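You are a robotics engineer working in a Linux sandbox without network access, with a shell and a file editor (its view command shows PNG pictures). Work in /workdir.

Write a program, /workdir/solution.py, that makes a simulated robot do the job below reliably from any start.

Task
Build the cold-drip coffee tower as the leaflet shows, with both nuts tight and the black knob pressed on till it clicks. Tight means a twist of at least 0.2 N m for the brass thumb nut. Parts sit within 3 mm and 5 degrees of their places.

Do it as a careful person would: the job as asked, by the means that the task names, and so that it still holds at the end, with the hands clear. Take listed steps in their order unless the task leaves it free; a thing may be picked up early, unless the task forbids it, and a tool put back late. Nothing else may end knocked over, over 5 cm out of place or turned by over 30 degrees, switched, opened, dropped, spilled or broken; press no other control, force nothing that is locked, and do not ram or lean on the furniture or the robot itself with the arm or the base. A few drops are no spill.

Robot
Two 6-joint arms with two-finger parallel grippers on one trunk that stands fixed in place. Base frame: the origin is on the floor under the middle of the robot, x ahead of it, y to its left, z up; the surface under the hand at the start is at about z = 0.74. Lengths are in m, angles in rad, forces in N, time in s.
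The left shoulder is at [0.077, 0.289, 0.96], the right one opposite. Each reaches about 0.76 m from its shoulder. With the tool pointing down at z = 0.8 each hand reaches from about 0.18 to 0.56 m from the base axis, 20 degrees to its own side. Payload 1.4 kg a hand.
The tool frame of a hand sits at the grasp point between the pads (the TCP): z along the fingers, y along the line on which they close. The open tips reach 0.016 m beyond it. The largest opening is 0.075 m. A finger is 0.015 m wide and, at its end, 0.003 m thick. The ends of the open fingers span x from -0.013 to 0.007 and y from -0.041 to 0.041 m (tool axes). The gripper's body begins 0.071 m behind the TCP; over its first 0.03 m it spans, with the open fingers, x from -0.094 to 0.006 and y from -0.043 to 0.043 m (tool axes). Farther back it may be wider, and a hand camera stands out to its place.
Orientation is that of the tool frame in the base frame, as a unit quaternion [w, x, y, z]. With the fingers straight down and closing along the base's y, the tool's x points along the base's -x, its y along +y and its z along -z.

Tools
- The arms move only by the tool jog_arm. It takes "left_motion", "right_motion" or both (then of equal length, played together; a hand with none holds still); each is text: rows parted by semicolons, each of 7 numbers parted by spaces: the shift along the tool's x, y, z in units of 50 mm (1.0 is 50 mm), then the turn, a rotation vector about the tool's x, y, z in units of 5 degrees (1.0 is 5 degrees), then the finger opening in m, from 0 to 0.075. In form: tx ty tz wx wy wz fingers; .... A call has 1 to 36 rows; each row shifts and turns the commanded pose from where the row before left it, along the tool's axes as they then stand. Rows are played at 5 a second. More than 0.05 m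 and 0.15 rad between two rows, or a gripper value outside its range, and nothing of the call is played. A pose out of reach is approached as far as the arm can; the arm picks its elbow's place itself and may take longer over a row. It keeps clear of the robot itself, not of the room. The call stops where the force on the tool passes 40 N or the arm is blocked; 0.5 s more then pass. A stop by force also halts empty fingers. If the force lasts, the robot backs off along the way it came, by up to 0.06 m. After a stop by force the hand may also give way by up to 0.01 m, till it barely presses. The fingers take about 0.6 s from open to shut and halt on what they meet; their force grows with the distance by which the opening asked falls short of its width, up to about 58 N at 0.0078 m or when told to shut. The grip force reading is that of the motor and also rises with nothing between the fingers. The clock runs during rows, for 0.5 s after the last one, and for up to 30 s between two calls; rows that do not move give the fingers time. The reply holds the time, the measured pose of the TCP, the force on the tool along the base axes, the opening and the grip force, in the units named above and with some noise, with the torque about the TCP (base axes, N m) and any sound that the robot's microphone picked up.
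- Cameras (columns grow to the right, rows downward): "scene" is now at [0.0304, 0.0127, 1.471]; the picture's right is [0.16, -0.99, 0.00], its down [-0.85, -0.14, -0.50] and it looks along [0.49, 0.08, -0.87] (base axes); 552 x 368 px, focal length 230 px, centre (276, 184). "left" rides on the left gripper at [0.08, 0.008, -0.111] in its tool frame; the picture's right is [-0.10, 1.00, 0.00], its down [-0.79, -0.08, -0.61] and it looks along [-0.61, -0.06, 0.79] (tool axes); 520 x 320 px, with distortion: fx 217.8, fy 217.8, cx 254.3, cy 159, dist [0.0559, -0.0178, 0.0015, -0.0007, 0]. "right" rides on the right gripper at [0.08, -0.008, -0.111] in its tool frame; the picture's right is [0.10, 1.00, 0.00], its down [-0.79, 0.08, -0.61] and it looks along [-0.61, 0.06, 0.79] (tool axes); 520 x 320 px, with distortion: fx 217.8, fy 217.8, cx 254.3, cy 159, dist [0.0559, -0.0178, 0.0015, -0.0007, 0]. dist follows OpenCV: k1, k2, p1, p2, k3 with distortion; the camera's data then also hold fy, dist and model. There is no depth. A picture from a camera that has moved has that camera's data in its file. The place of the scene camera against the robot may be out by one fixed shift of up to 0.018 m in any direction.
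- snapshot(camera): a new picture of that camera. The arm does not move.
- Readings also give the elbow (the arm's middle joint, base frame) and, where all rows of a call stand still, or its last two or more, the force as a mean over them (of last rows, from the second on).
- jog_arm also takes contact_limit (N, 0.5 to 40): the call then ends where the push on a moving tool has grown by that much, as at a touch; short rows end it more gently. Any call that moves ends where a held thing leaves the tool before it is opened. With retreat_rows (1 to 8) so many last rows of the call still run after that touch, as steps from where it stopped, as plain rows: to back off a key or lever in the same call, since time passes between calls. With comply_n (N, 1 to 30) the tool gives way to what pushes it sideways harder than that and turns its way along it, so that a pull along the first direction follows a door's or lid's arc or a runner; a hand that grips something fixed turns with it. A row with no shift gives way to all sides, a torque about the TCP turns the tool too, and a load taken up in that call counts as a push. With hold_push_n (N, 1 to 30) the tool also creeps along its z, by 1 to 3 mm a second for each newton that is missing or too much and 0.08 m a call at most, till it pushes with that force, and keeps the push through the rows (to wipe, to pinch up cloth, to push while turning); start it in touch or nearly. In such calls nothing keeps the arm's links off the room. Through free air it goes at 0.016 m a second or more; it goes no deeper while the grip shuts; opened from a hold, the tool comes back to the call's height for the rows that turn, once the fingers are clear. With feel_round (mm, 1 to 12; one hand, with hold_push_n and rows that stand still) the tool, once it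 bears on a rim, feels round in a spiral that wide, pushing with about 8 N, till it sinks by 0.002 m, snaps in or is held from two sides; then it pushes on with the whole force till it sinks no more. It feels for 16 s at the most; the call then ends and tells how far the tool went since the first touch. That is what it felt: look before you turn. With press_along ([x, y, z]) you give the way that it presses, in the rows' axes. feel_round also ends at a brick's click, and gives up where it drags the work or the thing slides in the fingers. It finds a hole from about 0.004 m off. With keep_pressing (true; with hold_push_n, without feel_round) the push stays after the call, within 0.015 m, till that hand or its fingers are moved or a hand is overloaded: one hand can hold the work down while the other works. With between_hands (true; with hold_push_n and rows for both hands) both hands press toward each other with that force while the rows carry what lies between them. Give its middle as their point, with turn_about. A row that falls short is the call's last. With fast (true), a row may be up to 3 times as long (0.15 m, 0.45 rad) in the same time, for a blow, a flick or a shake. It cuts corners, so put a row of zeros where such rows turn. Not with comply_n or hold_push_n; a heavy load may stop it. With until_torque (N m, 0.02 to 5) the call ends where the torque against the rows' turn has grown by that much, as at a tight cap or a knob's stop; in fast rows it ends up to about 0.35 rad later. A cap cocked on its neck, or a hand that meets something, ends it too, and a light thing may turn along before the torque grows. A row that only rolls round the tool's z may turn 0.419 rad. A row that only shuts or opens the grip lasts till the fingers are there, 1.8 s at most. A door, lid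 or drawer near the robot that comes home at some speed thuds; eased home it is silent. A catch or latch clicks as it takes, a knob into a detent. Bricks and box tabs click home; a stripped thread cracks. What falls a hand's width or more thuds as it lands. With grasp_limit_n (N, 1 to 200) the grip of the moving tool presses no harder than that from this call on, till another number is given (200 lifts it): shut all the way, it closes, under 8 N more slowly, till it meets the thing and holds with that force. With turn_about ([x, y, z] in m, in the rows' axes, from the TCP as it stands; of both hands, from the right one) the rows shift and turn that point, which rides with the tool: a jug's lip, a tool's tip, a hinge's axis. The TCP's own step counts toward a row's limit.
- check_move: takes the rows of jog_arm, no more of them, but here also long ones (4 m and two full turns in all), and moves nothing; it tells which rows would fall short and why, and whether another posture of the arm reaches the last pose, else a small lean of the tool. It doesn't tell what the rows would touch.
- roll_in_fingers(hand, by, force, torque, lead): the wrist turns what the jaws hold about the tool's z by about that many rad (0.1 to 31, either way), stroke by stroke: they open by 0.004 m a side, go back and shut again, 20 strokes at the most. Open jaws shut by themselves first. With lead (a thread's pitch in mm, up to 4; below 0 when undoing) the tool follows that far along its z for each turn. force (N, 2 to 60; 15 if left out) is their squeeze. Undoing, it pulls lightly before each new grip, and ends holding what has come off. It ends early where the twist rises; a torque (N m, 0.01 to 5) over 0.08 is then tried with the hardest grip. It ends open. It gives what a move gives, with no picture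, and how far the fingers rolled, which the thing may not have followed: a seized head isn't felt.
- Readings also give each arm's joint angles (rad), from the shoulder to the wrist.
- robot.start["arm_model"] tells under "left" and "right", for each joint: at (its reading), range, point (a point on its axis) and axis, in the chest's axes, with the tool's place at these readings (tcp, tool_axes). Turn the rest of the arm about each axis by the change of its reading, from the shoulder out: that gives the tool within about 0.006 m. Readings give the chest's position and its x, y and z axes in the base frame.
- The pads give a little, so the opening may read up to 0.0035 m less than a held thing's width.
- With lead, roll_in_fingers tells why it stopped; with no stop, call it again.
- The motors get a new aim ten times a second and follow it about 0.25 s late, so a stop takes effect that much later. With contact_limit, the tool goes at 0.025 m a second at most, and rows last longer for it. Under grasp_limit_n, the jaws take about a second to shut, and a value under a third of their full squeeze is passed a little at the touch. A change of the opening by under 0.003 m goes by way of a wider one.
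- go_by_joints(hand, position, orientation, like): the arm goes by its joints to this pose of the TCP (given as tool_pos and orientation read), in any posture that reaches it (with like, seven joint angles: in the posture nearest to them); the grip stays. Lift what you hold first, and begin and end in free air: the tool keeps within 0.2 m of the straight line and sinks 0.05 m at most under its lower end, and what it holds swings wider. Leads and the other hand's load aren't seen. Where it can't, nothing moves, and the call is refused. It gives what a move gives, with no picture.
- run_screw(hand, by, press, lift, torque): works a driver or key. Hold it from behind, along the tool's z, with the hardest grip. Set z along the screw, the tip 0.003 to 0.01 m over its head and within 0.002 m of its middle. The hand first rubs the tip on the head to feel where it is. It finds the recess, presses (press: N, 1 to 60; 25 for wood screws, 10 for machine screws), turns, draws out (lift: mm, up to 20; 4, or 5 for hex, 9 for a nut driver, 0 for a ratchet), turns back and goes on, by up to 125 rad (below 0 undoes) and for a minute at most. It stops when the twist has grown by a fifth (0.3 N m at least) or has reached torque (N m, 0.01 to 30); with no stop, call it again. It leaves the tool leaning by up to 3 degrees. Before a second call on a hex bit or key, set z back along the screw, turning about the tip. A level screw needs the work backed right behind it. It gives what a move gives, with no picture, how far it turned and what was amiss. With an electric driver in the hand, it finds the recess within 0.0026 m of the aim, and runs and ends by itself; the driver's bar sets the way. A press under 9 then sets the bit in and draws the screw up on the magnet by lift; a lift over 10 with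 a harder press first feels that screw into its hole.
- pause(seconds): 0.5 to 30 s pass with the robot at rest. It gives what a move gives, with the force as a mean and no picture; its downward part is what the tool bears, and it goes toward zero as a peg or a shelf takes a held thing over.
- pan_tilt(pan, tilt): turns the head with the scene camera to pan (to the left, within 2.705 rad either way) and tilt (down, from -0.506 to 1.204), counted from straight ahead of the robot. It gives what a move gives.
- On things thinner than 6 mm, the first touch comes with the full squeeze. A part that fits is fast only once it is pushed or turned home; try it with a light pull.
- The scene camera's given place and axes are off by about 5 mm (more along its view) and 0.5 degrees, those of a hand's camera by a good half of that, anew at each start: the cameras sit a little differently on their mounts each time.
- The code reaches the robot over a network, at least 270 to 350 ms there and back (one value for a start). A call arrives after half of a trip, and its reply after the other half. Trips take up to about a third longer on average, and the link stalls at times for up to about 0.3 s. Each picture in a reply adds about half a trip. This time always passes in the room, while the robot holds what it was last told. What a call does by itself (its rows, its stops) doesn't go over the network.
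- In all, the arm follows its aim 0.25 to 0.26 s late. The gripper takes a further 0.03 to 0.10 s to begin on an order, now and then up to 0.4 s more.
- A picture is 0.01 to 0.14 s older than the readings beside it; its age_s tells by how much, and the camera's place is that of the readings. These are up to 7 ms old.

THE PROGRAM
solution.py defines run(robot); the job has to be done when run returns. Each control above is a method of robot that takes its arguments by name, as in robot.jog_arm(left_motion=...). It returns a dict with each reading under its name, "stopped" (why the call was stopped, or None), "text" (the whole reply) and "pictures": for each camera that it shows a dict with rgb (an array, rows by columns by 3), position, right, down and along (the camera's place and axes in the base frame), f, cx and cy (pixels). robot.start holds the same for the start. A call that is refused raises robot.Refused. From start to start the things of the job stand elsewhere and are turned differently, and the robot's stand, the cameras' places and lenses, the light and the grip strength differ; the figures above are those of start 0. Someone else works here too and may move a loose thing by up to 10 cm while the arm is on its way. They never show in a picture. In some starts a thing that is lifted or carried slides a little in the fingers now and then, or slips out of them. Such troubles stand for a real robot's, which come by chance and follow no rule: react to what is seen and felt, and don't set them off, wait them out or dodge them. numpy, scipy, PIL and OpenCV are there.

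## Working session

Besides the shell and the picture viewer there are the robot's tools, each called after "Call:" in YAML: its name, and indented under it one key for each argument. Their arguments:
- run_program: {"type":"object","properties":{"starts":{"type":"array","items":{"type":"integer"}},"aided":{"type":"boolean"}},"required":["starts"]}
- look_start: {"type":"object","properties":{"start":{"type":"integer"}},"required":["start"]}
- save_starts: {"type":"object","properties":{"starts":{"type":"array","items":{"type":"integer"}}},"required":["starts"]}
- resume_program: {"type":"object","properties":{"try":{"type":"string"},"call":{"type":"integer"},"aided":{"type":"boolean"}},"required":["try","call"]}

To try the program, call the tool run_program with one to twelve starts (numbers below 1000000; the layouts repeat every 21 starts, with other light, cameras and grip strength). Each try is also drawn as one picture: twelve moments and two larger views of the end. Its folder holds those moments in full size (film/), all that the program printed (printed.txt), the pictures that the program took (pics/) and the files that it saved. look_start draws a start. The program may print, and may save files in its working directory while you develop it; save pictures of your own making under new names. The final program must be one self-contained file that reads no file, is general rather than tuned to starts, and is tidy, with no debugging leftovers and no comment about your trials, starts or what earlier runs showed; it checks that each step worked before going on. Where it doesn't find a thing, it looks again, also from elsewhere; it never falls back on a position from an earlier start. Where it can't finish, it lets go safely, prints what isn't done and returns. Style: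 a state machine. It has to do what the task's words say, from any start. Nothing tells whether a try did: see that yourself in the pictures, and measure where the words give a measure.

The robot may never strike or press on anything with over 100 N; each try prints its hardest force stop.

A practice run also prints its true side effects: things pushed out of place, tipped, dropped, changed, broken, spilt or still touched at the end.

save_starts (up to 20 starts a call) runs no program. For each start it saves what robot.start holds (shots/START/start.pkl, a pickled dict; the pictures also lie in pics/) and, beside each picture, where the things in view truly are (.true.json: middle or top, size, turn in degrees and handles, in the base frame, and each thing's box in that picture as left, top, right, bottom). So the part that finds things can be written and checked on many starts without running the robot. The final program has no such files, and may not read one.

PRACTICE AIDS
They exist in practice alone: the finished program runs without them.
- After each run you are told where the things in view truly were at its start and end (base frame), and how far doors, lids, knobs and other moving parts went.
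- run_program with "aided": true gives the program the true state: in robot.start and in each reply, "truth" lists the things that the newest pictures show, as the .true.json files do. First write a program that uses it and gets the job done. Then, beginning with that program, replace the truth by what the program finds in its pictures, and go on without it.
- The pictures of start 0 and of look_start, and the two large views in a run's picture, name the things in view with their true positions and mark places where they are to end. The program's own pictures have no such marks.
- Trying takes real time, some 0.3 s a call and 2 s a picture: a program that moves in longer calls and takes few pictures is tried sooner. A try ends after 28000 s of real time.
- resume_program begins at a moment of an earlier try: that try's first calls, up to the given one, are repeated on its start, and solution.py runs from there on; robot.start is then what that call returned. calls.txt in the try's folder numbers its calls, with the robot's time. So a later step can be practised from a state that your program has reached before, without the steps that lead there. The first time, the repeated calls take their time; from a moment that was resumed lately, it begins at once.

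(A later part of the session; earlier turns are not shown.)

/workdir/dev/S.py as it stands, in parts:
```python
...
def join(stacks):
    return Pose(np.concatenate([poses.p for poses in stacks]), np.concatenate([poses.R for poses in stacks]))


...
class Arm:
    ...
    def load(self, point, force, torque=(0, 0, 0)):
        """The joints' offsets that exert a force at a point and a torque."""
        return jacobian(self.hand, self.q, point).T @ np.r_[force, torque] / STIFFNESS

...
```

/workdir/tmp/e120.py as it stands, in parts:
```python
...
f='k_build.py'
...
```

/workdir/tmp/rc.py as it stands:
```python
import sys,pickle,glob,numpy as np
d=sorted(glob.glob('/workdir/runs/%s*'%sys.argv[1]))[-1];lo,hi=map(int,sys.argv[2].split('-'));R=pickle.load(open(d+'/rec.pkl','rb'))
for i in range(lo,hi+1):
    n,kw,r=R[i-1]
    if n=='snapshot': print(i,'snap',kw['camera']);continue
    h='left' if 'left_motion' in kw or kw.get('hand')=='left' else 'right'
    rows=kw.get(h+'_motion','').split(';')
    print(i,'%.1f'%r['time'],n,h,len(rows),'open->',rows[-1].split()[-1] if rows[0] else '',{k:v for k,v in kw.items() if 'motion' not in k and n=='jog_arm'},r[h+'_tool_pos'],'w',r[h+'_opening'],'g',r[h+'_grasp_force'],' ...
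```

View /workdir/runs/038_start55/film.png

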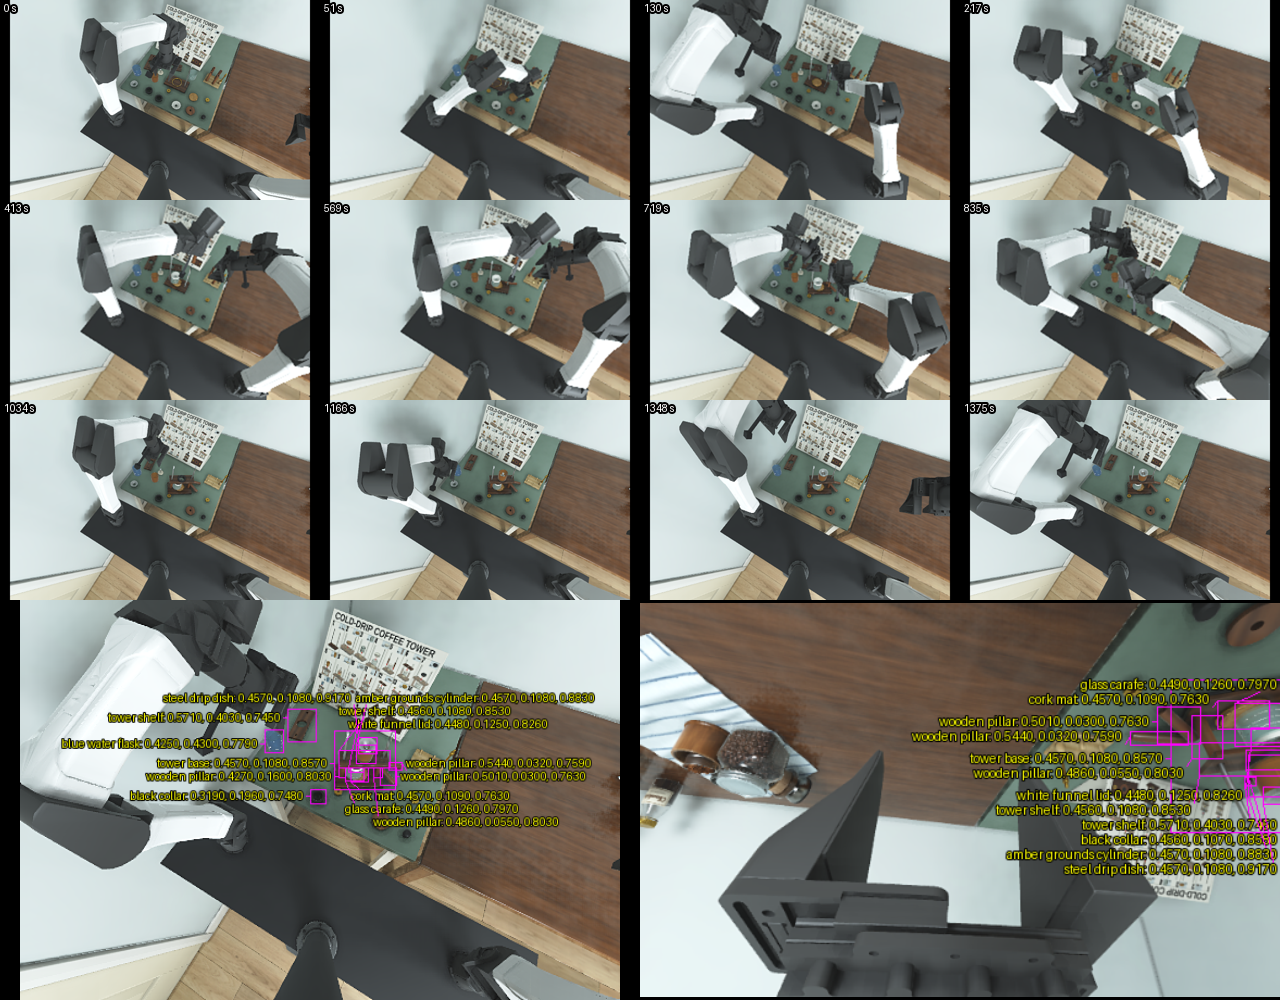

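```bash
cd /workdir/dev; cat show.py | head -40; python3 show.py 038_start55 196-199; cp ../tmp/a.png ../tmp/a1.png; python3 show.py 038_start55 139-184; cp ../tmp/a.png ../tmp/a2.png; cd ..; python3 tmp/rc.py 038_start55 143-176 | cut -c1-220; cat src/j_eyes.py
```

```text
"""show.py RUN [k] n1 n2 ... : overlays of the pictures taken at those calls"""
import sys,glob,pickle,cv2,numpy as np
d=sorted(glob.glob('/workdir/runs/%s*'%sys.argv[1]))[-1];args=sys.argv[2:];raw='raw' in args;crop=[a[2:] for a in args if a.startswith('c=')];args=[a for a in args if a[0].isdigit()]
F=sorted(glob.glob(d+'/see/*.pkl'));num=lambda f:int(f.split('/')[-1][:4]);fs=[]
for a in args:
    lo,hi=(a.split('-')*2)[:2] if '-' not in a else a.split('-');fs+=[f for f in F if int(lo)<=num(f)<=int(hi)]
ims=[]
for f in fs:
    cam,png,dots=pickle.load(open(f,'rb'));im=cv2.imdecode(png,1)[:,:,::-1];H,W=im.shape[:2];sg=1 if cam=='scene' else -1
    if crop:
        P=[p for (k,_),(p,fit) in dots.items() if k==crop[0]]
        if not P: continue
        p=max(P,key=len);c=(p.min(0)+p.max(0))/2;h=max(np.ptp(p,axis=0).max()/2*1.25+8,30);size=(400,400);s=200/h
    else: k=1.5 if len(fs)<=4 else 1;size=(int(520*k),int(320*k));s=k;c=np.array([W,H])/2-.5
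    M=np.array([[sg*s,0,size[0]/2-sg*s*c[0]],[0,sg*s,size[1]/2-sg*s*c[1]]])
    im=cv2.warpAffine(im,M,size,flags=cv2.INTER_CUBIC);im=(255*(im/255.)**.75).astype(np.uint8)
    if not raw:
        for (k,_),(p,fit) in dots.items():
            for x,y in p@M[:,:2].T+M[:,2]: cv2.circle(im,(int(round(x)),int(round(y))),1 if s>2.5 else 0,(0,0,255) if fit>=.4 else (255,0,255),-1)
    cv2.putText(im,'%d %s'%(num(f),cam),(4,16),0,.55,(0,255,255),2);ims.append(im)
cols=min(len(ims),4 if crop else 2 if len(fs)<=4 else 3)
while len(ims)%cols: ims.append(ims[0]*0)
cv2.imwrite('/workdir/tmp/a.png',np.vstack([np.hstack(ims[i:i+cols]) for i in range(0,len(ims),cols)]))
143 301.1 jog_arm left 4 open-> 0.000000 {} [0.4842, 0.1405, 0.8428] w 0.0567 g 19.0 F [0.5, 0.9, -0.3] T [-0.04, 0.03, -0.03]  
144 302.9 jog_arm left 2 open-> 0.058600 {} [0.4841, 0.141, 0.8428] w 0.0596 g 3.7 F [1.2, 1.0, 0.3] T [-0.12, -0.01, -0.02]  
145 304.7 jog_arm left 2 open-> 0.058600 {} [0.4844, 0.1418, 0.843] w 0.0569 g 0.3 F [1.2, -1.0, 0.5] T [0.04, 0.01, -0.02]  
146 306.4 jog_arm left 2 open-> 0.058600 {} [0.4845, 0.1418, 0.843] w 0.0569 g 0.9 F [0.0, -0.2, -0.1] T [0.01, 0.02, -0.03]  
147 308.3 jog_arm left 9 open-> 0.056100 {} [0.4851, 0.1425, 0.8626] w 0.0567 g 0.1 F [1.4, -0.3, 0.5] T [0.04, 0.04, -0.03] stopped in row 6 (left hand): the held thing left the tool; the commanded pose is now the measu
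148 309.4 go_by_joints left 1 open->  {} [0.4852, 0.1428, 0.8625] w 0.0563 g 0.0 F [0.5, 0.0, -0.3] T [0.01, 0.0, 0.04]  
149 310.4 go_by_joints right 1 open->  {} [0.3983, 0.0173, 0.9155] w 0.0748 g 0.0 F [0.3, -0.3, -0.2] T [-0.01, 0.01, -0.02]  
150 312.6 jog_arm left 5 open-> 0.056100 {} [0.4846, 0.1409, 0.8681] w 0.0563 g 0.1 F [-0.1, 0.0, 0.7] T [0.02, 0.03, 0.01]  
151 315.5 jog_arm right 9 open-> 0.075000 {} [0.4636, 0.0388, 0.8955] w 0.0748 g 0.2 F [-0.3, -0.5, -0.8] T [0.01, 0.02, 0.02]  
152 snap right
153 snap left
154 318.7 jog_arm left 2 open-> 0.058600 {} [0.4845, 0.141, 0.8684] w 0.061 g 0.1 F [-0.3, 0.5, -0.3] T [-0.14, -0.09, 0.02]  
155 320.4 jog_arm left 2 open-> 0.058600 {} [0.4845, 0.1409, 0.8685] w 0.061 g 0.0 F [0.7, 0.4, 0.5] T [-0.15, -0.05, 0.03]  
156 322.3 jog_arm left 2 open-> 0.058600 {} [0.4846, 0.1413, 0.8687] w 0.0571 g 0.0 F [0.3, 0.3, -0.1] T [-0.01, -0.02, 0.03]  
157 324.9 jog_arm left 9 open-> 0.056300 {} [0.4847, 0.1429, 0.8499] w 0.0571 g 0.1 F [-0.5, -0.5, 3.2] T [0.05, -0.02, -0.01]  
158 326.5 jog_arm left 4 open-> 0.056300 {} [0.4845, 0.1426, 0.8498] w 0.0571 g 0.0 F [-0.2, 0.1, 2.4] T [0.07, -0.01, -0.02]  
159 328.1 jog_arm left 4 open-> 0.056300 {} [0.4845, 0.142, 0.8494] w 0.0571 g 0.0 F [-2.0, 0.3, 3.1] T [0.11, 0.01, -0.05]  
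160 329.7 jog_arm left 4 open-> 0.056300 {} [0.485, 0.1436, 0.8492] w 0.0571 g 0.2 F [-1.7, 0.9, 4.0] T [0.11, -0.01, 0.02]  
161 331.4 jog_arm left 4 open-> 0.056300 {} [0.4848, 0.1433, 0.849] w 0.0571 g 0.0 F [0.2, -0.2, 5.4] T [0.16, 0.0, 0.02]  
162 333.0 jog_arm left 4 open-> 0.056300 {} [0.485, 0.1431, 0.8489] w 0.0571 g 0.2 F [-2.2, -0.2, 4.7] T [0.11, 0.03, 0.01]  
163 337.3 jog_arm left 2 open-> 0.000000 {'grasp_limit_n': 20} [0.4856, 0.1411, 0.8493] w 0.0061 g 21.2 F [0.4, 0.7, 3.1] T [0.06, 0.03, 0.01]  
164 338.4 go_by_joints left 1 open->  {} [0.4859, 0.1414, 0.8495] w 0.0061 g 20.9 F [-0.9, 0.0, 1.2] T [0.08, 0.02, -0.01]  
165 339.4 go_by_joints right 1 open->  {} [0.4637, 0.0392, 0.8966] w 0.0748 g 0.0 F [-0.6, -0.7, -0.3] T [0.01, 0.0, -0.01]  
166 340.8 jog_arm left 2 open-> 0.014100 {} [0.4858, 0.1412, 0.8494] w 0.0141 g 0.5 F [-1.2, -0.1, -0.2] T [0.0, 0.0, -0.03]  
167 342.9 jog_arm left 6 open-> 0.014100 {} [0.4811, 0.1424, 0.8607] w 0.0141 g 0.0 F [0.0, 0.2, -0.2] T [0.01, -0.01, 0.0]  
168 344.7 jog_arm right 4 open-> 0.075000 {} [0.4639, 0.0404, 0.8951] w 0.0748 g 0.0 F [-0.7, -0.3, -0.7] T [0.01, -0.02, 0.0]  
169 snap right
170 snap left
171 347.8 jog_arm left 2 open-> 0.058600 {} [0.4812, 0.1418, 0.8608] w 0.0585 g 0.1 F [-2.6, 1.2, -0.5] T [0.0, 0.01, 0.01]  
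172 350.4 jog_arm left 9 open-> 0.058600 {} [0.4853, 0.1435, 0.8384] w 0.0585 g 0.1 F [0.3, -1.0, 3.3] T [0.15, 0.0, 0.01]  
173 352.1 jog_arm left 4 open-> 0.058600 {} [0.4842, 0.1426, 0.8394] w 0.0585 g 0.1 F [-0.1, -0.2, 0.2] T [0.04, -0.01, 0.02]  
174 353.7 jog_arm left 4 open-> 0.058600 {} [0.4837, 0.1421, 0.8423] w 0.0585 g 0.2 F [1.0, 0.6, 0.2] T [0.0, 0.06, -0.03]  
175 357.1 jog_arm left 2 open-> 0.000000 {'grasp_limit_n': 20} [0.4851, 0.1417, 0.8426] w 0.015 g 18.0 F [-1.2, 0.5, 3.9] T [0.16, -0.01, 0.04]  
176 358.1 go_by_joints left 1 open->  {} [0.4855, 0.1421, 0.8428] w 0.0149 g 18.0 F [-0.8, 0.6, 3.5] T [0.11, 0.0, -0.01]  


# ---------------------------------------------------------------- keeping track of the table

IN_HAND = np.array([0.0015, 0.0003, 0.0015, 0.012, 0.05, 0.012])
SLIDE = np.array([0.001, 0, 0.001, 0.004, 0.025, 0.004])


def fit_of(sightings):
    weights = [min(len(s.X), 60) for s in sightings]
    return np.dot(weights, [s.fit for s in sightings]) / (sum(weights) + 3)


class Eyes:
    """Takes pictures and keeps the world's parts in line with them."""

    def __init__(self, robot, world):
        self.robot, self.world = robot, world
        self.views, self.seen, self.moved = [], {}, []

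    def picture(self, camera):
        return self.world.view(camera, self.robot.snapshot(camera=camera)["pictures"][camera])

    def study(self, views, only=None):
        self.seen = {body: seen for body, seen in self.seen.items() if only and body not in only}
        for view in views:
            for body, sighting in self.world.see(view, only).items():
                self.seen.setdefault(body, []).append(sighting)

    def fit(self, *bodies):
        """How well the best of the pictures that show the bodies agrees with them; None if none shows them."""
        fits = []
        for view in self.views:
            seen = [s for body in bodies for s in self.seen.get(body, []) if s.view is view]
            if any(len(s.X) >= 25 and s.share > 0.3 for s in seen):
                fits.append(fit_of(seen))
        return max(fits, default=None)

    def amiss(self, *bodies):
        fit = self.fit(*bodies)
        return fit is not None and fit < (0.38 if len(bodies) == 1 else 0.5)

    def look(self, *cameras):
        """Takes pictures, and seeks what they do not show at its place."""
        self.views = [self.picture(camera) for camera in cameras]
        self.study(self.views)
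        for body in self.world.present():
            if not isinstance(body.parent, Body) and self.amiss(*self.world.family(body)):
                before = self.world.pose(body)
                note("amiss", body.kind, self.fit(*self.world.family(body)))
                if self.refit(body) or body.parent is None and self.refind(body):
                    note("MOVED", body.kind, (self.world.pose(body).p - before.p) / MM, self.fit(*self.world.family(body)))
                    after = self.world.pose(body)
                    if norm(after.p - before.p) + 0.06 * body.has_heading * norm(rotvec(before.R.T @ after.R)) > 0.005:
                        self.moved.append(body)

    def attempt(self, body, change):
        """Keeps a change to the body only if the pictures then show it well, and better than before."""
        family = self.world.family(body)
        saved, seen, before = self.world.save(), dict(self.seen), self.fit(*family) or 0
        if change():
            self.study(self.views, family)
            if (self.fit(*family) or 0) > max(0.53, before + 0.1):
                return True
        self.world.restore(saved)
        self.seen = seen
        return False

    def refit(self, body):
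        if body.parent in SIDE:
            sigma = 7 * SLIDE
        elif body.parent is None:
            sigma = spread(0.007, 0, 0, 0.1 * body.has_heading)
        else:
            sigma = spread(0.004, 0, 0, 0) if body.built else spread(0.003, 0.004, 0.1, 0)
        return self.attempt(body, lambda: self.world.loosen(body, sigma) or True)

    def refind(self, body):
        near = norm(grid_points(0) - self.world.pose(body).p) < 0.13

        def seek():
            body.known = False
            return Finder(self.world, self.views).find(body, lying(body.pose), near)
        return self.attempt(body, seek)

    def seek(self, views, first):
        """Seeks all parts whose place is unknown; at first none has fallen over, and the table is unknown too."""
        finder = Finder(self.world, views)
        if first:
            self.world.table = finder.table()
        for body in self.world.bodies:
            if not body.known:
                finder.find(body, not first)
```

View /workdir/tmp/a1.png

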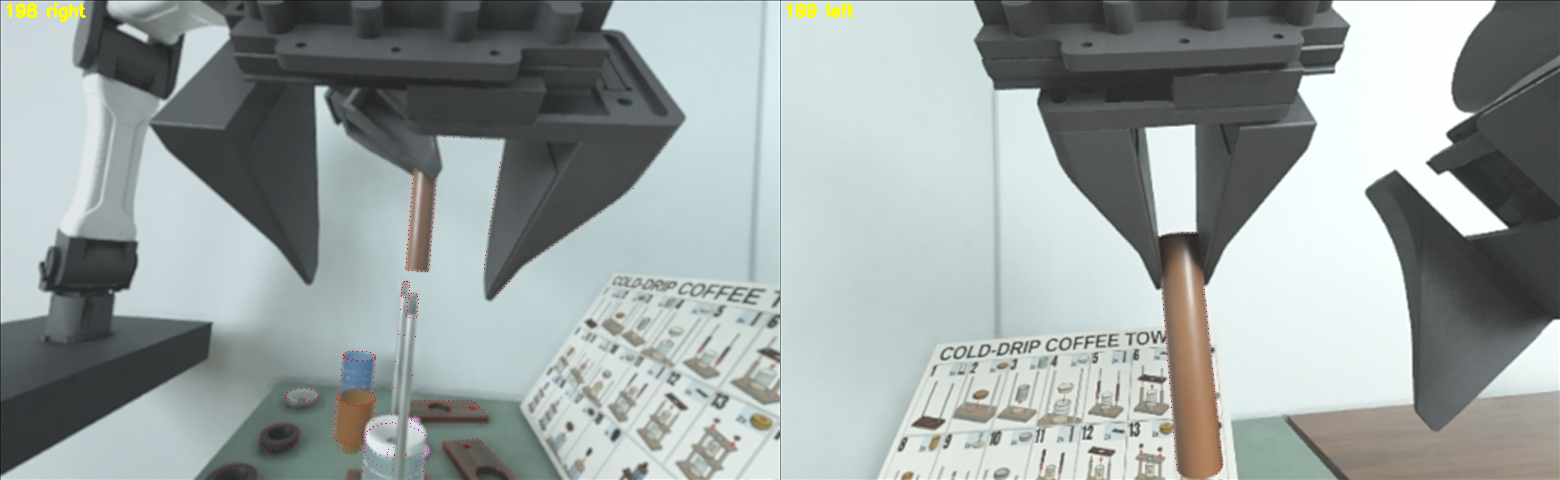

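View /workdir/tmp/a2.png

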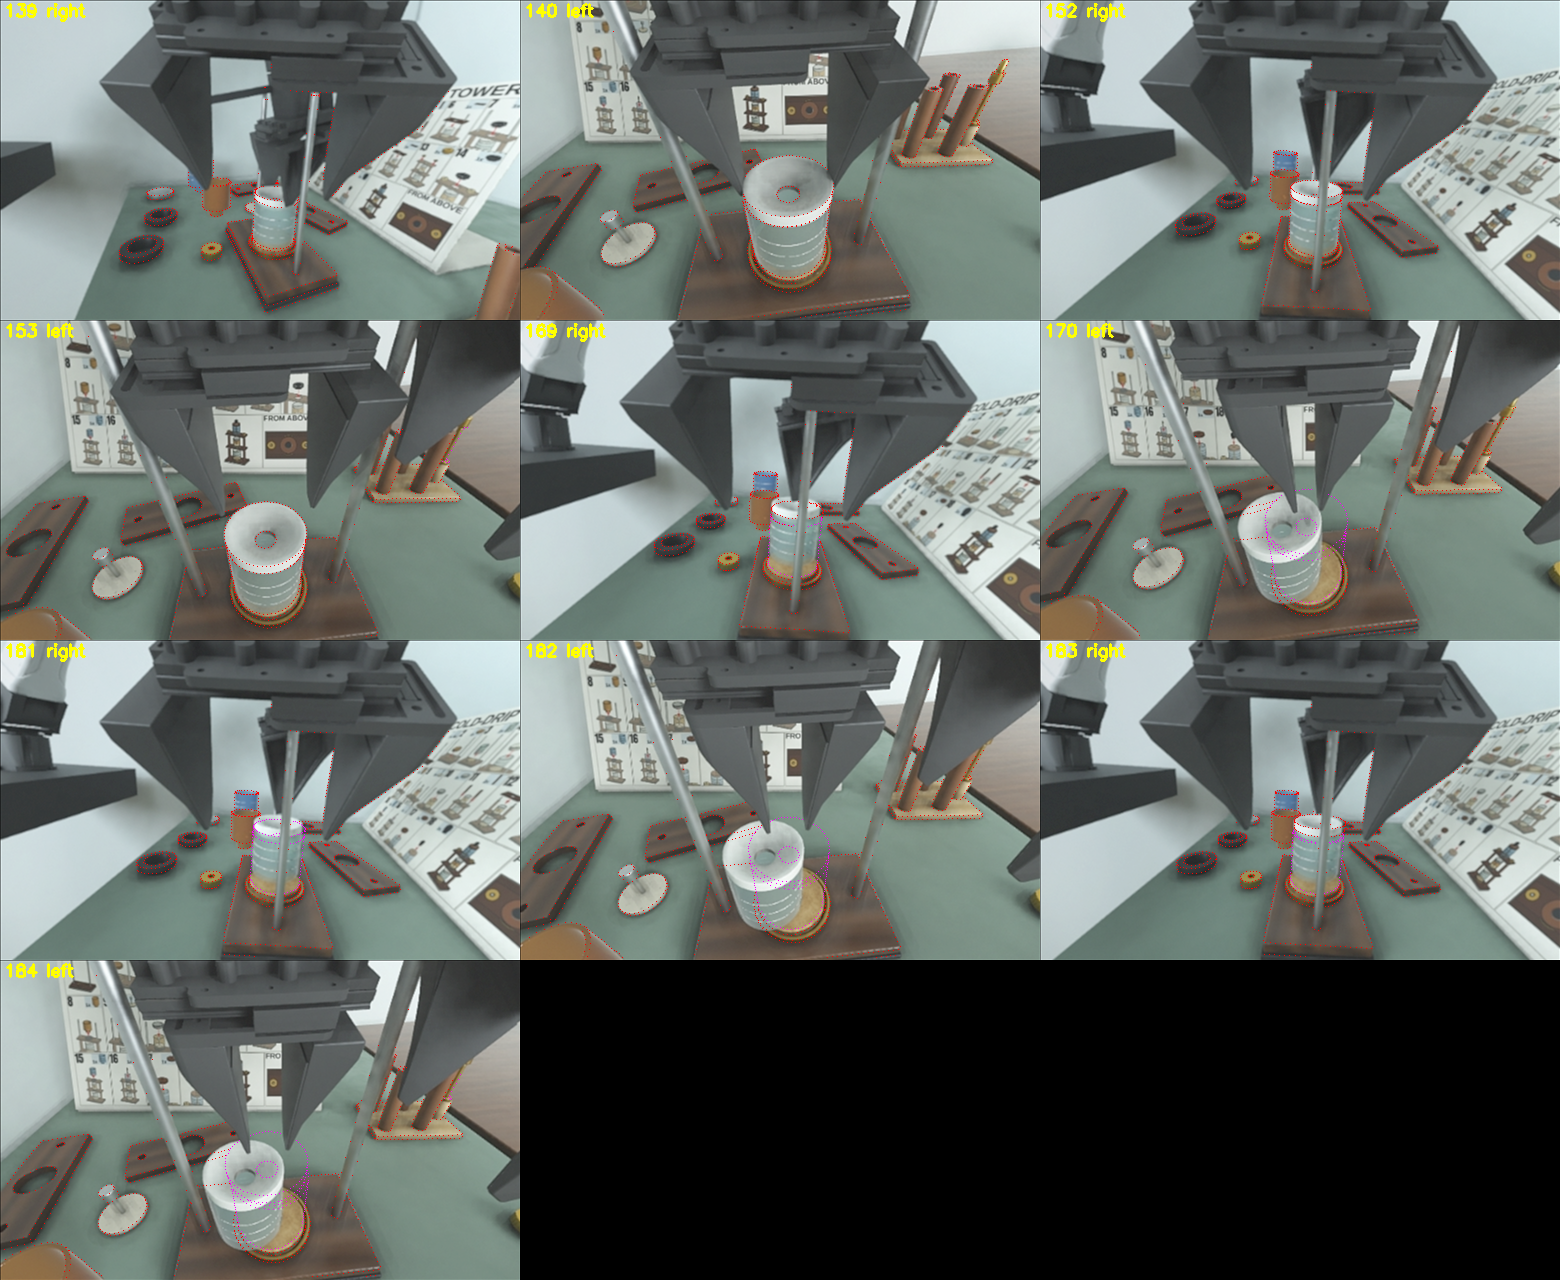

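```bash
cd /workdir; python3 - <<'EOF'
import pickle,glob,numpy as np
for d in sorted(glob.glob('runs/03[148]_*')):
    rec=pickle.load(open(d+'/rec.pkl','rb')); w={'left':.075,'right':.075}; cmd=dict(w); out=[]
    for i,(n,kw,r) in enumerate(rec):
        if n=='jog_arm':
            h='left' if 'left_motion' in kw else 'right'; o=float(kw[h+'_motion'].split(';')[-1].split()[-1])
            if o!=cmd[h] and o>0.02 and abs(o-w[h])<0.0042:
                seq=[]
                for n2,k2,r2 in rec[i:i+5]:
                    if n2=='jog_arm' and h+'_motion' in k2: seq.append('%.1f(%.1f)'%(r2[h+'_opening']*1e3, 1e3*float(k2[h+'_motion'].split(';')[-1].split()[-1])))
                out.append('   %d %s %.1f->%.1f: %s'%(i+1,h[0],w[h]*1e3,o*1e3,' '.join(seq)))
            cmd[h]=o
        for h in w:
            if h+'_opening' in r: w[h]=r[h+'_opening']
    print(d); print('\n'.join(out))
EOF
grep -h -E "SETBACK|STRAYED|STUCK|MOVED|stir|EASE" runs/038_start5[234]/log.txt | cut -c1-150
```

```text
runs/031_start46
   39 l 59.0->61.0: 61.0(61.0) 61.0(61.0) 58.8(20.0) 58.8(20.0) 58.8(20.0)
   106 l 57.1->58.6: 58.0(58.6) 58.0(58.6) 58.0(58.6) 58.0(58.6) 22.3(20.0)
runs/031_start47
   89 l 74.9->74.0: 74.9(74.0) 74.9(74.0) 74.9(74.0)
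   215 l 56.5->59.0: 60.9(59.0) 58.0(59.0) 58.0(59.0) 57.5(59.0) 21.7(20.0)
   254 l 57.3->58.6: 61.2(58.6) 61.2(58.6) 61.2(58.6) 58.1(58.6) 21.8(20.0)
   296 l 74.9->74.0: 74.9(74.0) 74.9(74.0) 74.9(74.0) 75.0(74.0) 75.0(74.0)
   1190 l 74.3->75.0: 74.3(75.0) 74.3(75.0) 74.3(75.0) 74.3(75.0)
runs/031_start60
   247 r 57.9->61.0: 60.2(61.0) 60.2(61.0) 60.2(61.0) 60.9(61.0) 21.7(20.0)
   286 r 56.7->59.0: 58.5(59.0) 58.5(59.0) 19.7(20.0)
   372 r 57.2->58.6: 58.0(58.6) 58.0(58.6) 58.0(58.6) 58.0(58.6) 21.9(20.0)
runs/031_start63
   37 l 57.9->61.0: 60.2(61.0) 60.2(61.0) 60.2(61.0) 60.9(61.0) 20.2(20.0)
   105 l 57.2->58.6: 58.0(58.6) 58.0(58.6) 58.0(58.6) 58.0(58.6) 20.2(20.0)
   771 l 74.8->74.0: 74.8(74.0) 74.8(74.0) 74.8(74.0)
runs/034_start48
   41 l 58.6->60.4: 58.9(60.4) 60.2(60.4) 60.2(60.4) 24.4(20.0) 24.1(20.0)
   110 l 57.2->58.6: 57.8(58.6) 57.8(58.6) 57.8(58.6) 57.8(58.6) 22.0(20.0)
runs/034_start49
   40 l 57.7->60.4: 60.8(60.4) 61.1(60.4) 57.8(60.4)
   81 l 56.8->60.0: 59.7(60.0) 59.7(60.0) 59.7(58.9) 19.7(20.0)
   83 l 59.7->58.9: 59.7(58.9) 19.7(20.0)
   115 l 57.4->58.6: 57.8(58.6) 57.8(58.6) 57.8(58.6) 57.8(58.6) 23.3(20.0)
runs/034_start50
   39 l 58.8->60.4: 61.3(60.4) 58.8(60.4) 59.2(60.4) 58.1(60.4) 21.8(20.0)
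   112 l 57.0->58.6: 58.0(58.6) 58.0(58.6) 58.0(58.6) 58.0(58.6) 21.9(20.0)
runs/034_start51
   42 l 58.3->60.4: 58.5(60.4) 58.5(60.4) 60.9(60.4) 58.0(60.4) 20.1(20.0)
   109 l 57.1->58.6: 57.8(58.6) 57.8(58.6) 57.8(58.6) 57.8(58.6) 24.9(20.0)
runs/038_start52
   45 l 58.9->60.4: 61.1(60.4) 61.1(60.4) 61.1(60.4) 58.4(60.4) 20.8(20.0)
   56 r 75.1->74.0: 75.1(74.0) 75.1(74.0) 75.1(74.0)
   88 r 56.8->59.0: 59.3(59.0) 59.3(59.0) 19.9(20.0)
   96 l 75.0->73.6: 75.0(73.6) 75.0(73.6) 75.0(73.6)
   127 l 56.4->58.6: 58.1(58.6) 58.1(58.6) 21.9(20.0) 19.9(20.0)
   385 l 68.1->66.8: 66.9(66.8) 66.9(66.8)
   854 l 74.3->73.2: 74.3(73.2) 74.3(73.2)
runs/038_start53
   760 l 74.4->74.0: 74.4(74.0) 74.4(74.0)
runs/038_start54
   47 l 57.9->60.4: 60.9(60.4) 57.9(60.4) 22.4(20.0) 25.1(20.0) 19.7(20.0)
   119 l 56.5->58.6: 58.4(58.6) 58.4(58.6) 22.7(20.0) 22.2(20.0) 22.1(20.0)
runs/038_start55
   41 l 58.3->60.4: 61.2(60.4) 61.2(60.4) 59.4(60.4) 57.8(60.4) 20.5(20.0)
   51 r 75.0->74.0: 75.0(74.0) 75.0(74.0) 75.0(74.0)
   84 r 56.8->60.0: 60.0(60.0) 60.0(60.0) 20.0(20.0)
   115 l 74.4->73.6: 74.4(73.6) 74.4(73.6) 74.4(73.6)
   144 l 56.7->58.6: 59.6(58.6) 56.9(58.6) 56.9(58.6) 56.7(56.1)
   147 l 56.9->56.1: 56.7(56.1) 56.3(56.1)
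   154 l 56.3->58.6: 61.0(58.6) 61.0(58.6) 57.1(58.6) 57.1(56.3) 57.1(56.3)
   157 l 57.1->56.3: 57.1(56.3) 57.1(56.3) 57.1(56.3) 57.1(56.3) 57.1(56.3)
   372 r 74.7->73.9: 74.7(73.9)
   389 r 74.7->75.0: 74.7(75.0) 74.7(75.0)
180 392 MOVED rack [-1.1  0.5 -0. ] 0.63
275 599 MOVED collar [  -5.9 -131.3    0. ] 0.78
384 830 STUCK 67.60 68.10 [-2.7  2.6 -6.8]
432 932 SETBACK grasp the left arm is held back 
472 1022 stir [-2.4  0.8 -7. ] [ 2.3  4.2 -0.5]
513 1119 stir [-0.2 -0.1 -5.8] [ 2.2 -1.3 -0.2]
662 1555 MOVED base [-2.3 -3.7 -0. ] 0.55
809 1996 MOVED rack [ 1.6 -3.  -0. ] 0.57
853 2085 STUCK 74.00 74.30 [-2.1  1.9 -7.3]
892 2175 MOVED rack [-2.2  4.5 -0. ] 0.80
159 382 MOVED rack [-2.1 -2.6 -0. ] 0.70
225 541 stir [ 0.2 -0.7 -8.4] [ 0.4  0.1 -0.2]
245 585 MOVED collar [34.2 41.2  0.1] 0.82
395 929 MOVED rack [-4.3  2.6  0. ] 0.75
453 1057 MOVED rack [-5.9  2.2 -0. ] 0.69
23 47 MOVED cork [39.7 37.2  0.2] 0.66
228 516 stir [ 1.2  1.5 -9.9] [ 3.3 -1.5 -0.3]
257 582 MOVED rack [-1.5  2.7  0. ] 0.62
452 999 MOVED rack [-7.3  3.5 -0. ] 0.73
479 1059 stir [ 1.4  1.8 -7. ] [ 2.1 -1.9  1.4]
```

```bash
cd /workdir; grep -v -E "^[0-9]+ [0-9]+ (find|align) " runs/038_start52/log.txt | awk '$1>415 && $1<485' | cut -c1-200; python3 tmp/rc.py 038_start52 426-440 | cut -c1-200; for d in runs/03[148]_*; do grep -B1 " width " $d/log.txt | grep "grasp miss" | sed 's/.*\[//; s/\]//' | awk '{printf "%s ", $3}'; echo; done; grep -h "amiss base" runs/03[148]_*/log.txt | wc -l; grep -A1 -H "amiss base" runs/03[148]_*/log.txt | grep -E "amiss base|MOVED base" | cut -c1-120
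```

```text
416 899 lower [1.1 0.7 0.1] [-0.6  0.3  3.5]
417 900 lower2 [ 0.2 -0.2  0.4] [ 1.4 -2.7  2.5]
418 902 release 33.60 34.10
421 905 CHECK upper pillar 1 0.79 [ 0.4 -0.3  0.1] 0.40 0.67
421 905 PLAN upper pillar 2 left 55 0.47 1.43 -36 -4 0
429 925 approach 0.75
430 929 grasp miss [ 0.6 -1.   2.8]
431 931 grasp miss [ 0.6 -0.3  2. ]
432 932 SETBACK grasp the left arm is held back 
436 934 PLAN upper pillar 2 right 75 0.53 2.14 -30 -4 0
445 960 approach 0.91
446 964 grasp miss [ 0.6  1.8 -0.1]
447 965 grasp miss [ 0.2  0.  -2.5]
448 967 grasp miss [-0.6 -0.2 -2. ]
449 968 grasp miss [-3.  -2.4 -3.1]
450 970 grasp miss [-0.8 -1.2 -0.2]
451 972 width 16.50 27.0
452 976 suit 2.33 0.50 -3.74
457 990 carry 0.83 [-10.4  -9.5 150. ] [75.8 -0.3 24.6] 1.79
457 990 suit 1.96 1 -3.83
467 1008 enter [ 0.4  0.4 -0.5] [-1.  -2.3  0.8]
468 1010 press [-0.4  0.2 -1.7] [0.5 3.9 3.4]
469 1012 press [-0.5  0.3 -9.5] [-1.  -0.1  0.1]
470 1014 stage [0.4 0.  0.4] 91.00 [0.4 3.9 0.3]
471 1016 stage [-0.2  0.9  5.6] 66.00 [0.6 2.  0.3]
472 1022 stir [-2.4  0.8 -7. ] [ 2.3  4.2 -0.5]
473 1023 stage [-0.   0.1  1. ] 66.00 [1.5 3.2 1. ]
474 1025 stage [-0.7  0.9  0.2] 41.00 [-0.3 -1.2  1.1]
475 1027 stage [-0.4 -0.6 -1.1] 16.00 [-0.6 -0.1  1.3]
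476 1029 lower [-0.5 -1.   1.7] [ 0.3 -0.2  1.4]
477 1031 lower2 [-0.5 -1.3 -0. ] [0.6 2.9 1.4]
480 1034 release 33.60 33.00
483 1038 CHECK upper pillar 2 0.77 [-0.4  0.6  2.4] 0.51 0.69
483 1038 PLAN upper shelf left 20 0.49 0.63 -66 -56 0
426 snap left
427 snap scene
428 925.4 jog_arm left 8 open-> 0.033600 {} [0.5757, -0.1347, 0.8692] w 0.0341 g 0.0 F [1.5, -1.3, -0.3] T [-0.01, 0.04, 0.01]  
429 snap left
430 929.2 jog_arm left 12 open-> 0.033600 {} [0.5751, -0.1352, 0.8276] w 0.0341 g 0.0 F [-0.1, 0.7, -0.4] T [0.04, -0.01, -0.01]  
431 930.8 jog_arm left 4 open-> 0.033600 {} [0.5753, -0.1358, 0.8285] w 0.0341 g 0.1 F [0.7, -1.3, 0.2] T [0.05, -0.01, 0.0]  
432 932.5 jog_arm left 4 open-> 0.033600 {} [0.5787, -0.1392, 0.8474] w 0.0341 g 0.0 F [1.0, -1.2, 0.9] T [0.02, 0.04, 0.01]  
433 933.5 go_by_joints left 1 open->  {} [0.5783, -0.139, 0.8464] w 0.0341 g 0.1 F [-0.6, 0.4, -0.2] T [-0.03, 0.01, -0.01]  
434 934.5 go_by_joints right 1 open->  {} [0.2953, -0.4132, 1.0687] w 0.0749 g 0.0 F [-0.5, -0.3, 0.1] T [-0.04, 0.0, 0.03]  
435 snap right
436 snap left
437 945.6 jog_arm left 34 open-> 0.033600 {} [0.2838, 0.3008, 1.0837] w 0.0341 g 0.0 F [0.3, 0.2, 0.5] T [-0.02, -0.01, -0.02]  
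438 951.0 jog_arm right 22 open-> 0.075000 {} [0.5793, -0.1364, 0.9457] w 0.0749 g 0.0 F [-0.2, 0.1, -0.4] T [-0.01, 0.05, 0.02]  
439 952.0 go_by_joints right 1 open->  {} [0.5793, -0.1364, 0.9456] w 0.0749 g 0.0 F [0.0, 0.1, -0.5] T [-0.02, 0.01, 0.02]  
440 955.0 jog_arm right 2 open-> 0.033600 {} [0.5794, -0.1369, 0.9459] w 0.0352 g 0.0 F [1.8, 0.8, -0.3] T [0.04, 0.01, 0.01]  
-0.7 0.6 0.4 -0.1 0.8 -0.8 -0.6 -0.1 -0.4 -0.9 -1.6 1. 0.5 -0.2 
0.8 0.2 -0.4 -1. 0.8 -0.5 0.7 -0.7 0.9 -0.5 0.6 0. 1.3 0.3 0. -0.9 -0.8 0.8 0. -0.6 -0. -1.2 -1. -0.3 0.5 0.6 
-0.6 0.4 -0.7 -0.2 0.8 1. -0.9 0.2 -0.6 0.3 -1. -0.1 -0.4 0.6 -0.6 0.5 -0.1 -0.4 -1.1 -0.2 0.5 -0.8 1.2 
-0.6 -1.4 0.3 -0.1 -0.2 0.3 -2.6 -0.9 0.4 -0.3 -0.7 1.7 0.2 -0.6 -0.1 0.2 1.2 -0.8 -0.5 0.8 
-0.1 -0.2 -0.3 -0.9 0.3 0.6 -0.9 -0.3 0.1 -0.7 0.8 0.2 -0.9 -0.8 -1. 0.2 -0.2 0. -0.6 
-0.3 0.2 -0.7 -0.3 -0.7 -2.8 0.3 0. -0.9 0. -0.9 0.4 0.8 -0.9 0. -0.7 0.5 -0. -1.2 0.4 
-0.6 -0. -0.8 -0.7 0.4 0.6 0.1 0.5 -0.2 -0.4 -0.7 -0.8 -4.6 -0.9 -0.6 -1. -0.7 -0.1 0.2 -0.8 0.6 
-0.8 0.7 -1. 0.6 -0.4 -0.4 
0.1 1. 0.9 0.6 3.3 0.3 -0.9 0.8 0.6 -0.7 0.1 -0.2 1.4 -0.6 0.4 1. 0.3 -0.1 0.7 -0.7 
-0.7 -0.7 -0.5 -0.3 1. -0.1 0.2 0.2 -0.7 -0. -1.9 -0.2 -0.3 0.1 3.7 -0.8 -0.8 -0.6 0.1 -1.5 
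0.7 -0.5 0.4 -0.4 -0.3 0.9 0.3 0.9 -0.8 -0.6 0.9 2. 1.7 -1. -1. -0.5 -0.3 -0.9 -0.7 1.5 
0.5 1. 0.6 -0.4 -6.7 -0.2 -0.3 -0.7 -1.1 -1.7 -1.8 0.6 -0.7 0.8 -0.9 
27
runs/031_start46/log.txt:66 154 amiss base 0.49
runs/031_start46/log.txt:131 310 amiss base 0.42
runs/031_start46/log.txt:134 313 amiss base 0.46
runs/031_start46/log.txt:424 977 amiss base 0.50
runs/031_start46/log.txt:521 1339 amiss base 0.30
runs/031_start46/log.txt-521 1339 MOVED base [-10.1  -4.3   0. ] 0.75
runs/031_start47/log.txt:82 156 amiss base 0.44
runs/031_start47/log.txt:84 156 amiss base 0.42
runs/031_start47/log.txt:113 230 amiss base 0.39
runs/031_start47/log.txt-113 230 MOVED base [-7.  -5.7 -0. ] 0.78
runs/031_start47/log.txt:539 1172 amiss base 0.44
runs/031_start47/log.txt-539 1172 MOVED base [1.1 4.3 0. ] 0.55
runs/031_start60/log.txt:827 1932 amiss base 0.32
runs/031_start60/log.txt-827 1932 MOVED base [-0.7  1.8  0. ] 0.62
runs/034_start48/log.txt:441 1044 amiss base 0.35
runs/034_start48/log.txt-441 1044 MOVED base [ 3.6  2.1 -0. ] 0.67
runs/034_start48/log.txt:472 1117 amiss base 0.46
runs/034_start48/log.txt-472 1117 MOVED base [-3.1 -1.8  0. ] 0.66
runs/034_start48/log.txt:686 1706 amiss base 0.42
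runs/034_start49/log.txt:66 158 amiss base 0.27
runs/034_start49/log.txt-66 158 MOVED base [-6.1  4.2 -0. ] 0.67
runs/034_start51/log.txt:222 527 amiss base 0.11
runs/034_start51/log.txt:227 534 amiss base 0.19
runs/034_start51/log.txt:232 540 amiss base 0.14
runs/034_start51/log.txt:237 547 amiss base 0.18
runs/038_start52/log.txt:662 1555 amiss base 0.44
runs/038_start52/log.txt-662 1555 MOVED base [-2.3 -3.7 -0. ] 0.55
runs/038_start53/log.txt:825 2134 amiss base 0.37
runs/038_start55/log.txt:199 413 amiss base 0.45
runs/038_start55/log.txt-199 413 MOVED base [ 0.5 16.9 -0. ] 0.64
runs/038_start55/log.txt:226 467 amiss base 0.21
runs/038_start55/log.txt:253 530 amiss base 0.34
runs/038_start55/log.txt:270 568 amiss base 0.37
runs/038_start55/log.txt-270 568 MOVED base [-2.4 14.7 -0. ] 0.63
runs/038_start55/log.txt:295 615 amiss base 0.17
runs/038_start55/log.txt:304 638 amiss base 0.21
runs/038_start55/log.txt:346 719 amiss base 0.43
```

```bash
cd /workdir; sed -n 150,370p src/e_world.py
```

```text
    def foot(self, hand):
        shift, R = self.errors(hand)[FOOT][:3], rot(self.errors(hand)[FOOT][3:])
        return Pose(shoulder(hand) + shift - R @ shoulder(hand), R)

    def tool(self, hand, q=None):
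        """Where the tool truly is at these readings."""
        q = self.arms[hand].q if q is None else q
        return self.foot(hand) @ forward(hand, q + self.joint_error(hand, q))

    def readings_for(self, hand, tool):
        """The joint readings at which the tool is truly at this pose."""
        true = inverse(hand, self.foot(hand).inverse() @ tool)
        return true - self.joint_error(hand, true - self.errors(hand)[:6])

    def pose(self, frame):
        if frame is None:
            return Pose()
        return self.tool(frame) if isinstance(frame, str) else self.pose(frame.parent) @ frame.pose

    def twist(self, frame):
        """How the frame moves with each entry of the state."""
        if frame is None:
            return np.zeros((6, len(self.P)))
        if isinstance(frame, str):
            T, q, at = self.twist(None), self.arms[frame].q, self.offset[frame]
            T[:, at:at + 30] = np.hstack([jacobian(frame, q + self.joint_error(frame, q), ORIGIN) * term
                                          for term in self.joint_terms(frame, q)])
            T[:, at + 30:at + 36] = twist_map(np.eye(3), shoulder(frame))
            return T
        T = self.twist(frame.parent)
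        if frame.slot is not None:
            T[:, frame.slot:frame.slot + 6] = twist_map(self.pose(frame.parent).R, self.pose(frame).p)
        return T

    def camera_pose(self, camera, given=None):
        if camera == "scene":
            return Pose(given.p + self.x[-6:-3], rot(self.x[-3:]) @ given.R)
        return self.tool(camera) @ self.mount(camera)

    def mount(self, hand):
        error, nominal = self.errors(hand)[MOUNT], self.arms[hand].mount
        return Pose(nominal.p + error[:3], rot(error[3:]) @ nominal.R)

    def camera_twist(self, view):
        scene = view.camera == "scene"
        T, at = self.twist(None if scene else view.camera), self.offset[view.camera] + (0 if scene else MOUNT.start)
        T[:, at:at + 6] = twist_map(np.eye(3) if scene else self.tool(view.camera).R, view.pose.p)
        return T

    def doubt(self, body, other, point):
        """Standard deviations along the room's axes of a point on one frame against another frame."""
        rows = np.c_[np.eye(3), np.cross(np.eye(3), point - ORIGIN).T] @ (self.twist(body) - self.twist(other))
        return np.sqrt(np.diag(rows @ self.P @ rows.T))

    # -- parts

    def add(self, kind):
        self.bodies.append(Body(kind, SHAPES[kind], len(self.x) + 6 * len(self.bodies)))
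        return self.bodies[-1]

    def put(self, body, parent, pose, sigma):
        """Forgets where the body was and starts it anew."""
        body.parent, body.pose, body.known = parent, pose, True
        i = slice(body.slot, body.slot + 6)
        self.P[i] = self.P[:, i] = 0
        self.P[i, i] = np.diag(np.square(sigma))

    def loosen(self, body, sigma):
        """Allows for the body having moved by about sigma."""
        i = np.arange(body.slot, body.slot + 6)
        self.P[i, i] += np.square(sigma)

    def save(self):
        return self.x.copy(), self.P.copy(), [(body.parent, body.pose, body.known) for body in self.bodies]

    def restore(self, saved):
        self.x, self.P = saved[0].copy(), saved[1].copy()
        for body, state in zip(self.bodies, saved[2]):
            body.parent, body.pose, body.known = state

    def of_kind(self, kind):
        return [body for body in self.bodies if body.kind == kind]

    def present(self):
        return [body for body in self.bodies
                if body.known and (not isinstance(body.parent, Body) or body.parent.known)]

    def family(self, body):
        return [body] + [other for other in self.bodies if other.parent is body and other.known]

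    def seen_through(self, body, view):
        """The bodies that do not cover this one."""
        if body.kind == "finger":
            return [*self.arms[view.camera].fingers, self.arms[view.camera].palm]
        glass = {"filter": "amber", "needle": "flask"}.get(body.kind)
        return [] if body.built else self.of_kind(glass)

    def robot_pieces(self, hand):
        arm = self.arms[hand]
        out = [(hand, Limb(*limb), self.foot(hand)) for limb in arm_limbs(hand, arm.q + self.joint_error(hand, arm.q))]
        return out + self.pieces(arm.fingers + [arm.palm])

    def pieces(self, bodies):
        poses = [self.pose(body) for body in bodies]
        return [(body, piece, pose) for body, pose in zip(bodies, poses) for piece in body.pieces if piece.solid]

    def stage(self, view):
        """Gives the view its camera's pose and all that can cover something in it."""
        view.pose = self.camera_pose(view.camera, view.given)
        view.occluders = [(None, PLATE, Pose())] + self.pieces(self.present())
        for hand in SIDE:
            pieces = self.robot_pieces(hand)
            view.occluders += [entry for entry in pieces if hand != view.camera or not isinstance(entry[1], Limb)]

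    def restage(self, view):
        """The same for a view that was taken before the arms last moved."""
        now = self.posture()
        self.set_posture(view.posture)
        self.stage(view)
        self.set_posture(now)

    def posture(self):
        return {hand: (arm.q, arm.opening) for hand, arm in self.arms.items()}

    def set_posture(self, posture):
        for hand, (q, opening) in posture.items():
            self.arms[hand].q = q
            self.arms[hand].set_opening(opening)

    def view(self, camera, picture):
        """A view of a new picture, whose camera data give the joints more finely than the readings do."""
        view = View(camera, picture)
        if camera in SIDE:
            self.move_joints(camera, inverse(camera, view.given @ self.arms[camera].mount.inverse()))
        view.posture = self.posture()
        return view

    # -- fitting a picture

    def nudge(self, step, view):
        self.x += step[:len(self.x)]
        for body in self.bodies:
            own = step[body.slot:body.slot + 6]
            body.pose = Pose(body.pose.p + own[:3], rot(own[3:]) @ body.pose.R)
        view.pose = self.camera_pose(view.camera, view.given)

    def sightings(self, view, only=None):
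        self.stage(view)
        bodies = only or self.landmarks(view.camera) + self.bare_fingers(view.camera)
        found = [Sighting(self, view, body) for body in bodies if self.in_front(view, body)]
        return [sighting for sighting in found if len(sighting.X) >= 10]

    def landmarks(self, camera):
        """The leaflet's shape is too rough a guide from close by."""
        return [body for body in self.present() if camera == "scene" or body.kind != "leaflet"]

    def bare_fingers(self, camera):
        """The fingers show where the camera sits on the hand, when they are well open and empty."""
        bare = camera in SIDE and self.arms[camera].opening > 0.06 and all(b.parent != camera for b in self.bodies)
        return self.arms[camera].fingers if bare else []

    def in_front(self, view, body):
        x, y, z = view.pose.inward(self.pose(body).p)
        room = 0.25 if body.kind in ("base", "leaflet") else 0.12
        return z > -room / 2 and abs(x) < 1.3 * z + 1.5 * room and abs(y) < 0.9 * z + 1.5 * room

    def search(self, view, sightings, root):
        """Tries many states along the directions that blur these outlines most.

        root is a square root of the covariance. Returns the best step, and root without those directions.
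        """
        for sighting in sightings:
            sighting.relate(self)
        count = sum(len(sighting.X) for sighting in sightings)
        every = count // 350 + 1
        motion = np.vstack([s.motion[::every].reshape(-1, 6) @ (s.relative @ root) for s in sightings])
        _, size, ways = np.linalg.svd(motion, full_matrices=False)
        size = size / np.sqrt(len(motion) / 2)
        if size[0] < 0.9:
            return np.zeros(len(root)), root
        ways = ways[:min(7, (size > 0.5).sum())]
        size, motion = size[:len(ways)], (motion @ ways.T).astype(np.float32)
        uv, normal = (np.vstack([getattr(s, name)[::every] for s in sightings]) for name in ("uv", "normal"))
        best, width = np.zeros((1, len(ways))), np.ones(len(ways))
        for blur in (4.0, 2.0, 2.0, 1.0, 1.0)[0 if size[0] > 6 else 1 if size[0] > 2 else 3:]:
            tries = best[self.rng.integers(len(best), size=900)] + self.rng.normal(size=(900, len(ways))) * width
            tries = np.vstack([best, tries])
            moved = uv.astype(np.float32) + (tries.astype(np.float32) @ motion.T).reshape(len(tries), -1, 2)
            score = 60 * view.edge_support(moved, normal, blur).mean(1) - 0.5 * (tries ** 2).sum(1)
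            best, width = tries[np.argsort(-score)[:12]], np.minimum(0.6 * width, 0.9 * blur / size)
        return root @ ways.T @ best[0], root - root @ ways.T @ ways

    def see(self, view, only=None):
        """Corrects the state by one picture, and tells for each body in sight how well its outline fits."""
        total, root = np.zeros(len(self.P)), np.linalg.cholesky(self.P + 1e-13 * np.eye(len(self.P)))
        sightings = self.sightings(view, only)
        groups = [[s for s in sightings if s.body.kind == "finger"],
                  [s for s in sightings if s.body.kind != "finger" and s.body.parent not in SIDE]]
        for group in groups + [[s] for s in sorted(sightings, key=lambda s: -len(s.X)) if len(s.X) >= 20]:
            if group:
                step, root = self.search(view, group, root)
                self.nudge(step, view)
                total += step
        if total.any():
            sightings = self.sightings(view, only)
        for reach, least in ((1.6, 0), (1.2, 0), (1.0, 0.3), (1.0, 0.4)):
            A, b = np.zeros_like(self.P), np.zeros(len(self.P))
            for sighting in sightings:
                sighting.relate(self)
                information, pull = sighting.measure(reach)
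                if sighting.fit >= least:
                    A += sighting.relative.T @ information @ sighting.relative
                    b += sighting.relative.T @ pull
            posterior = np.linalg.solve(np.eye(len(A)) + self.P @ A, self.P)
            step = posterior @ (b + A @ total) - total
            self.nudge(step, view)
            total += step
        self.P = (posterior + posterior.T) / 2
        self.stage(view)
        return {sighting.body: sighting for sighting in sightings}
```

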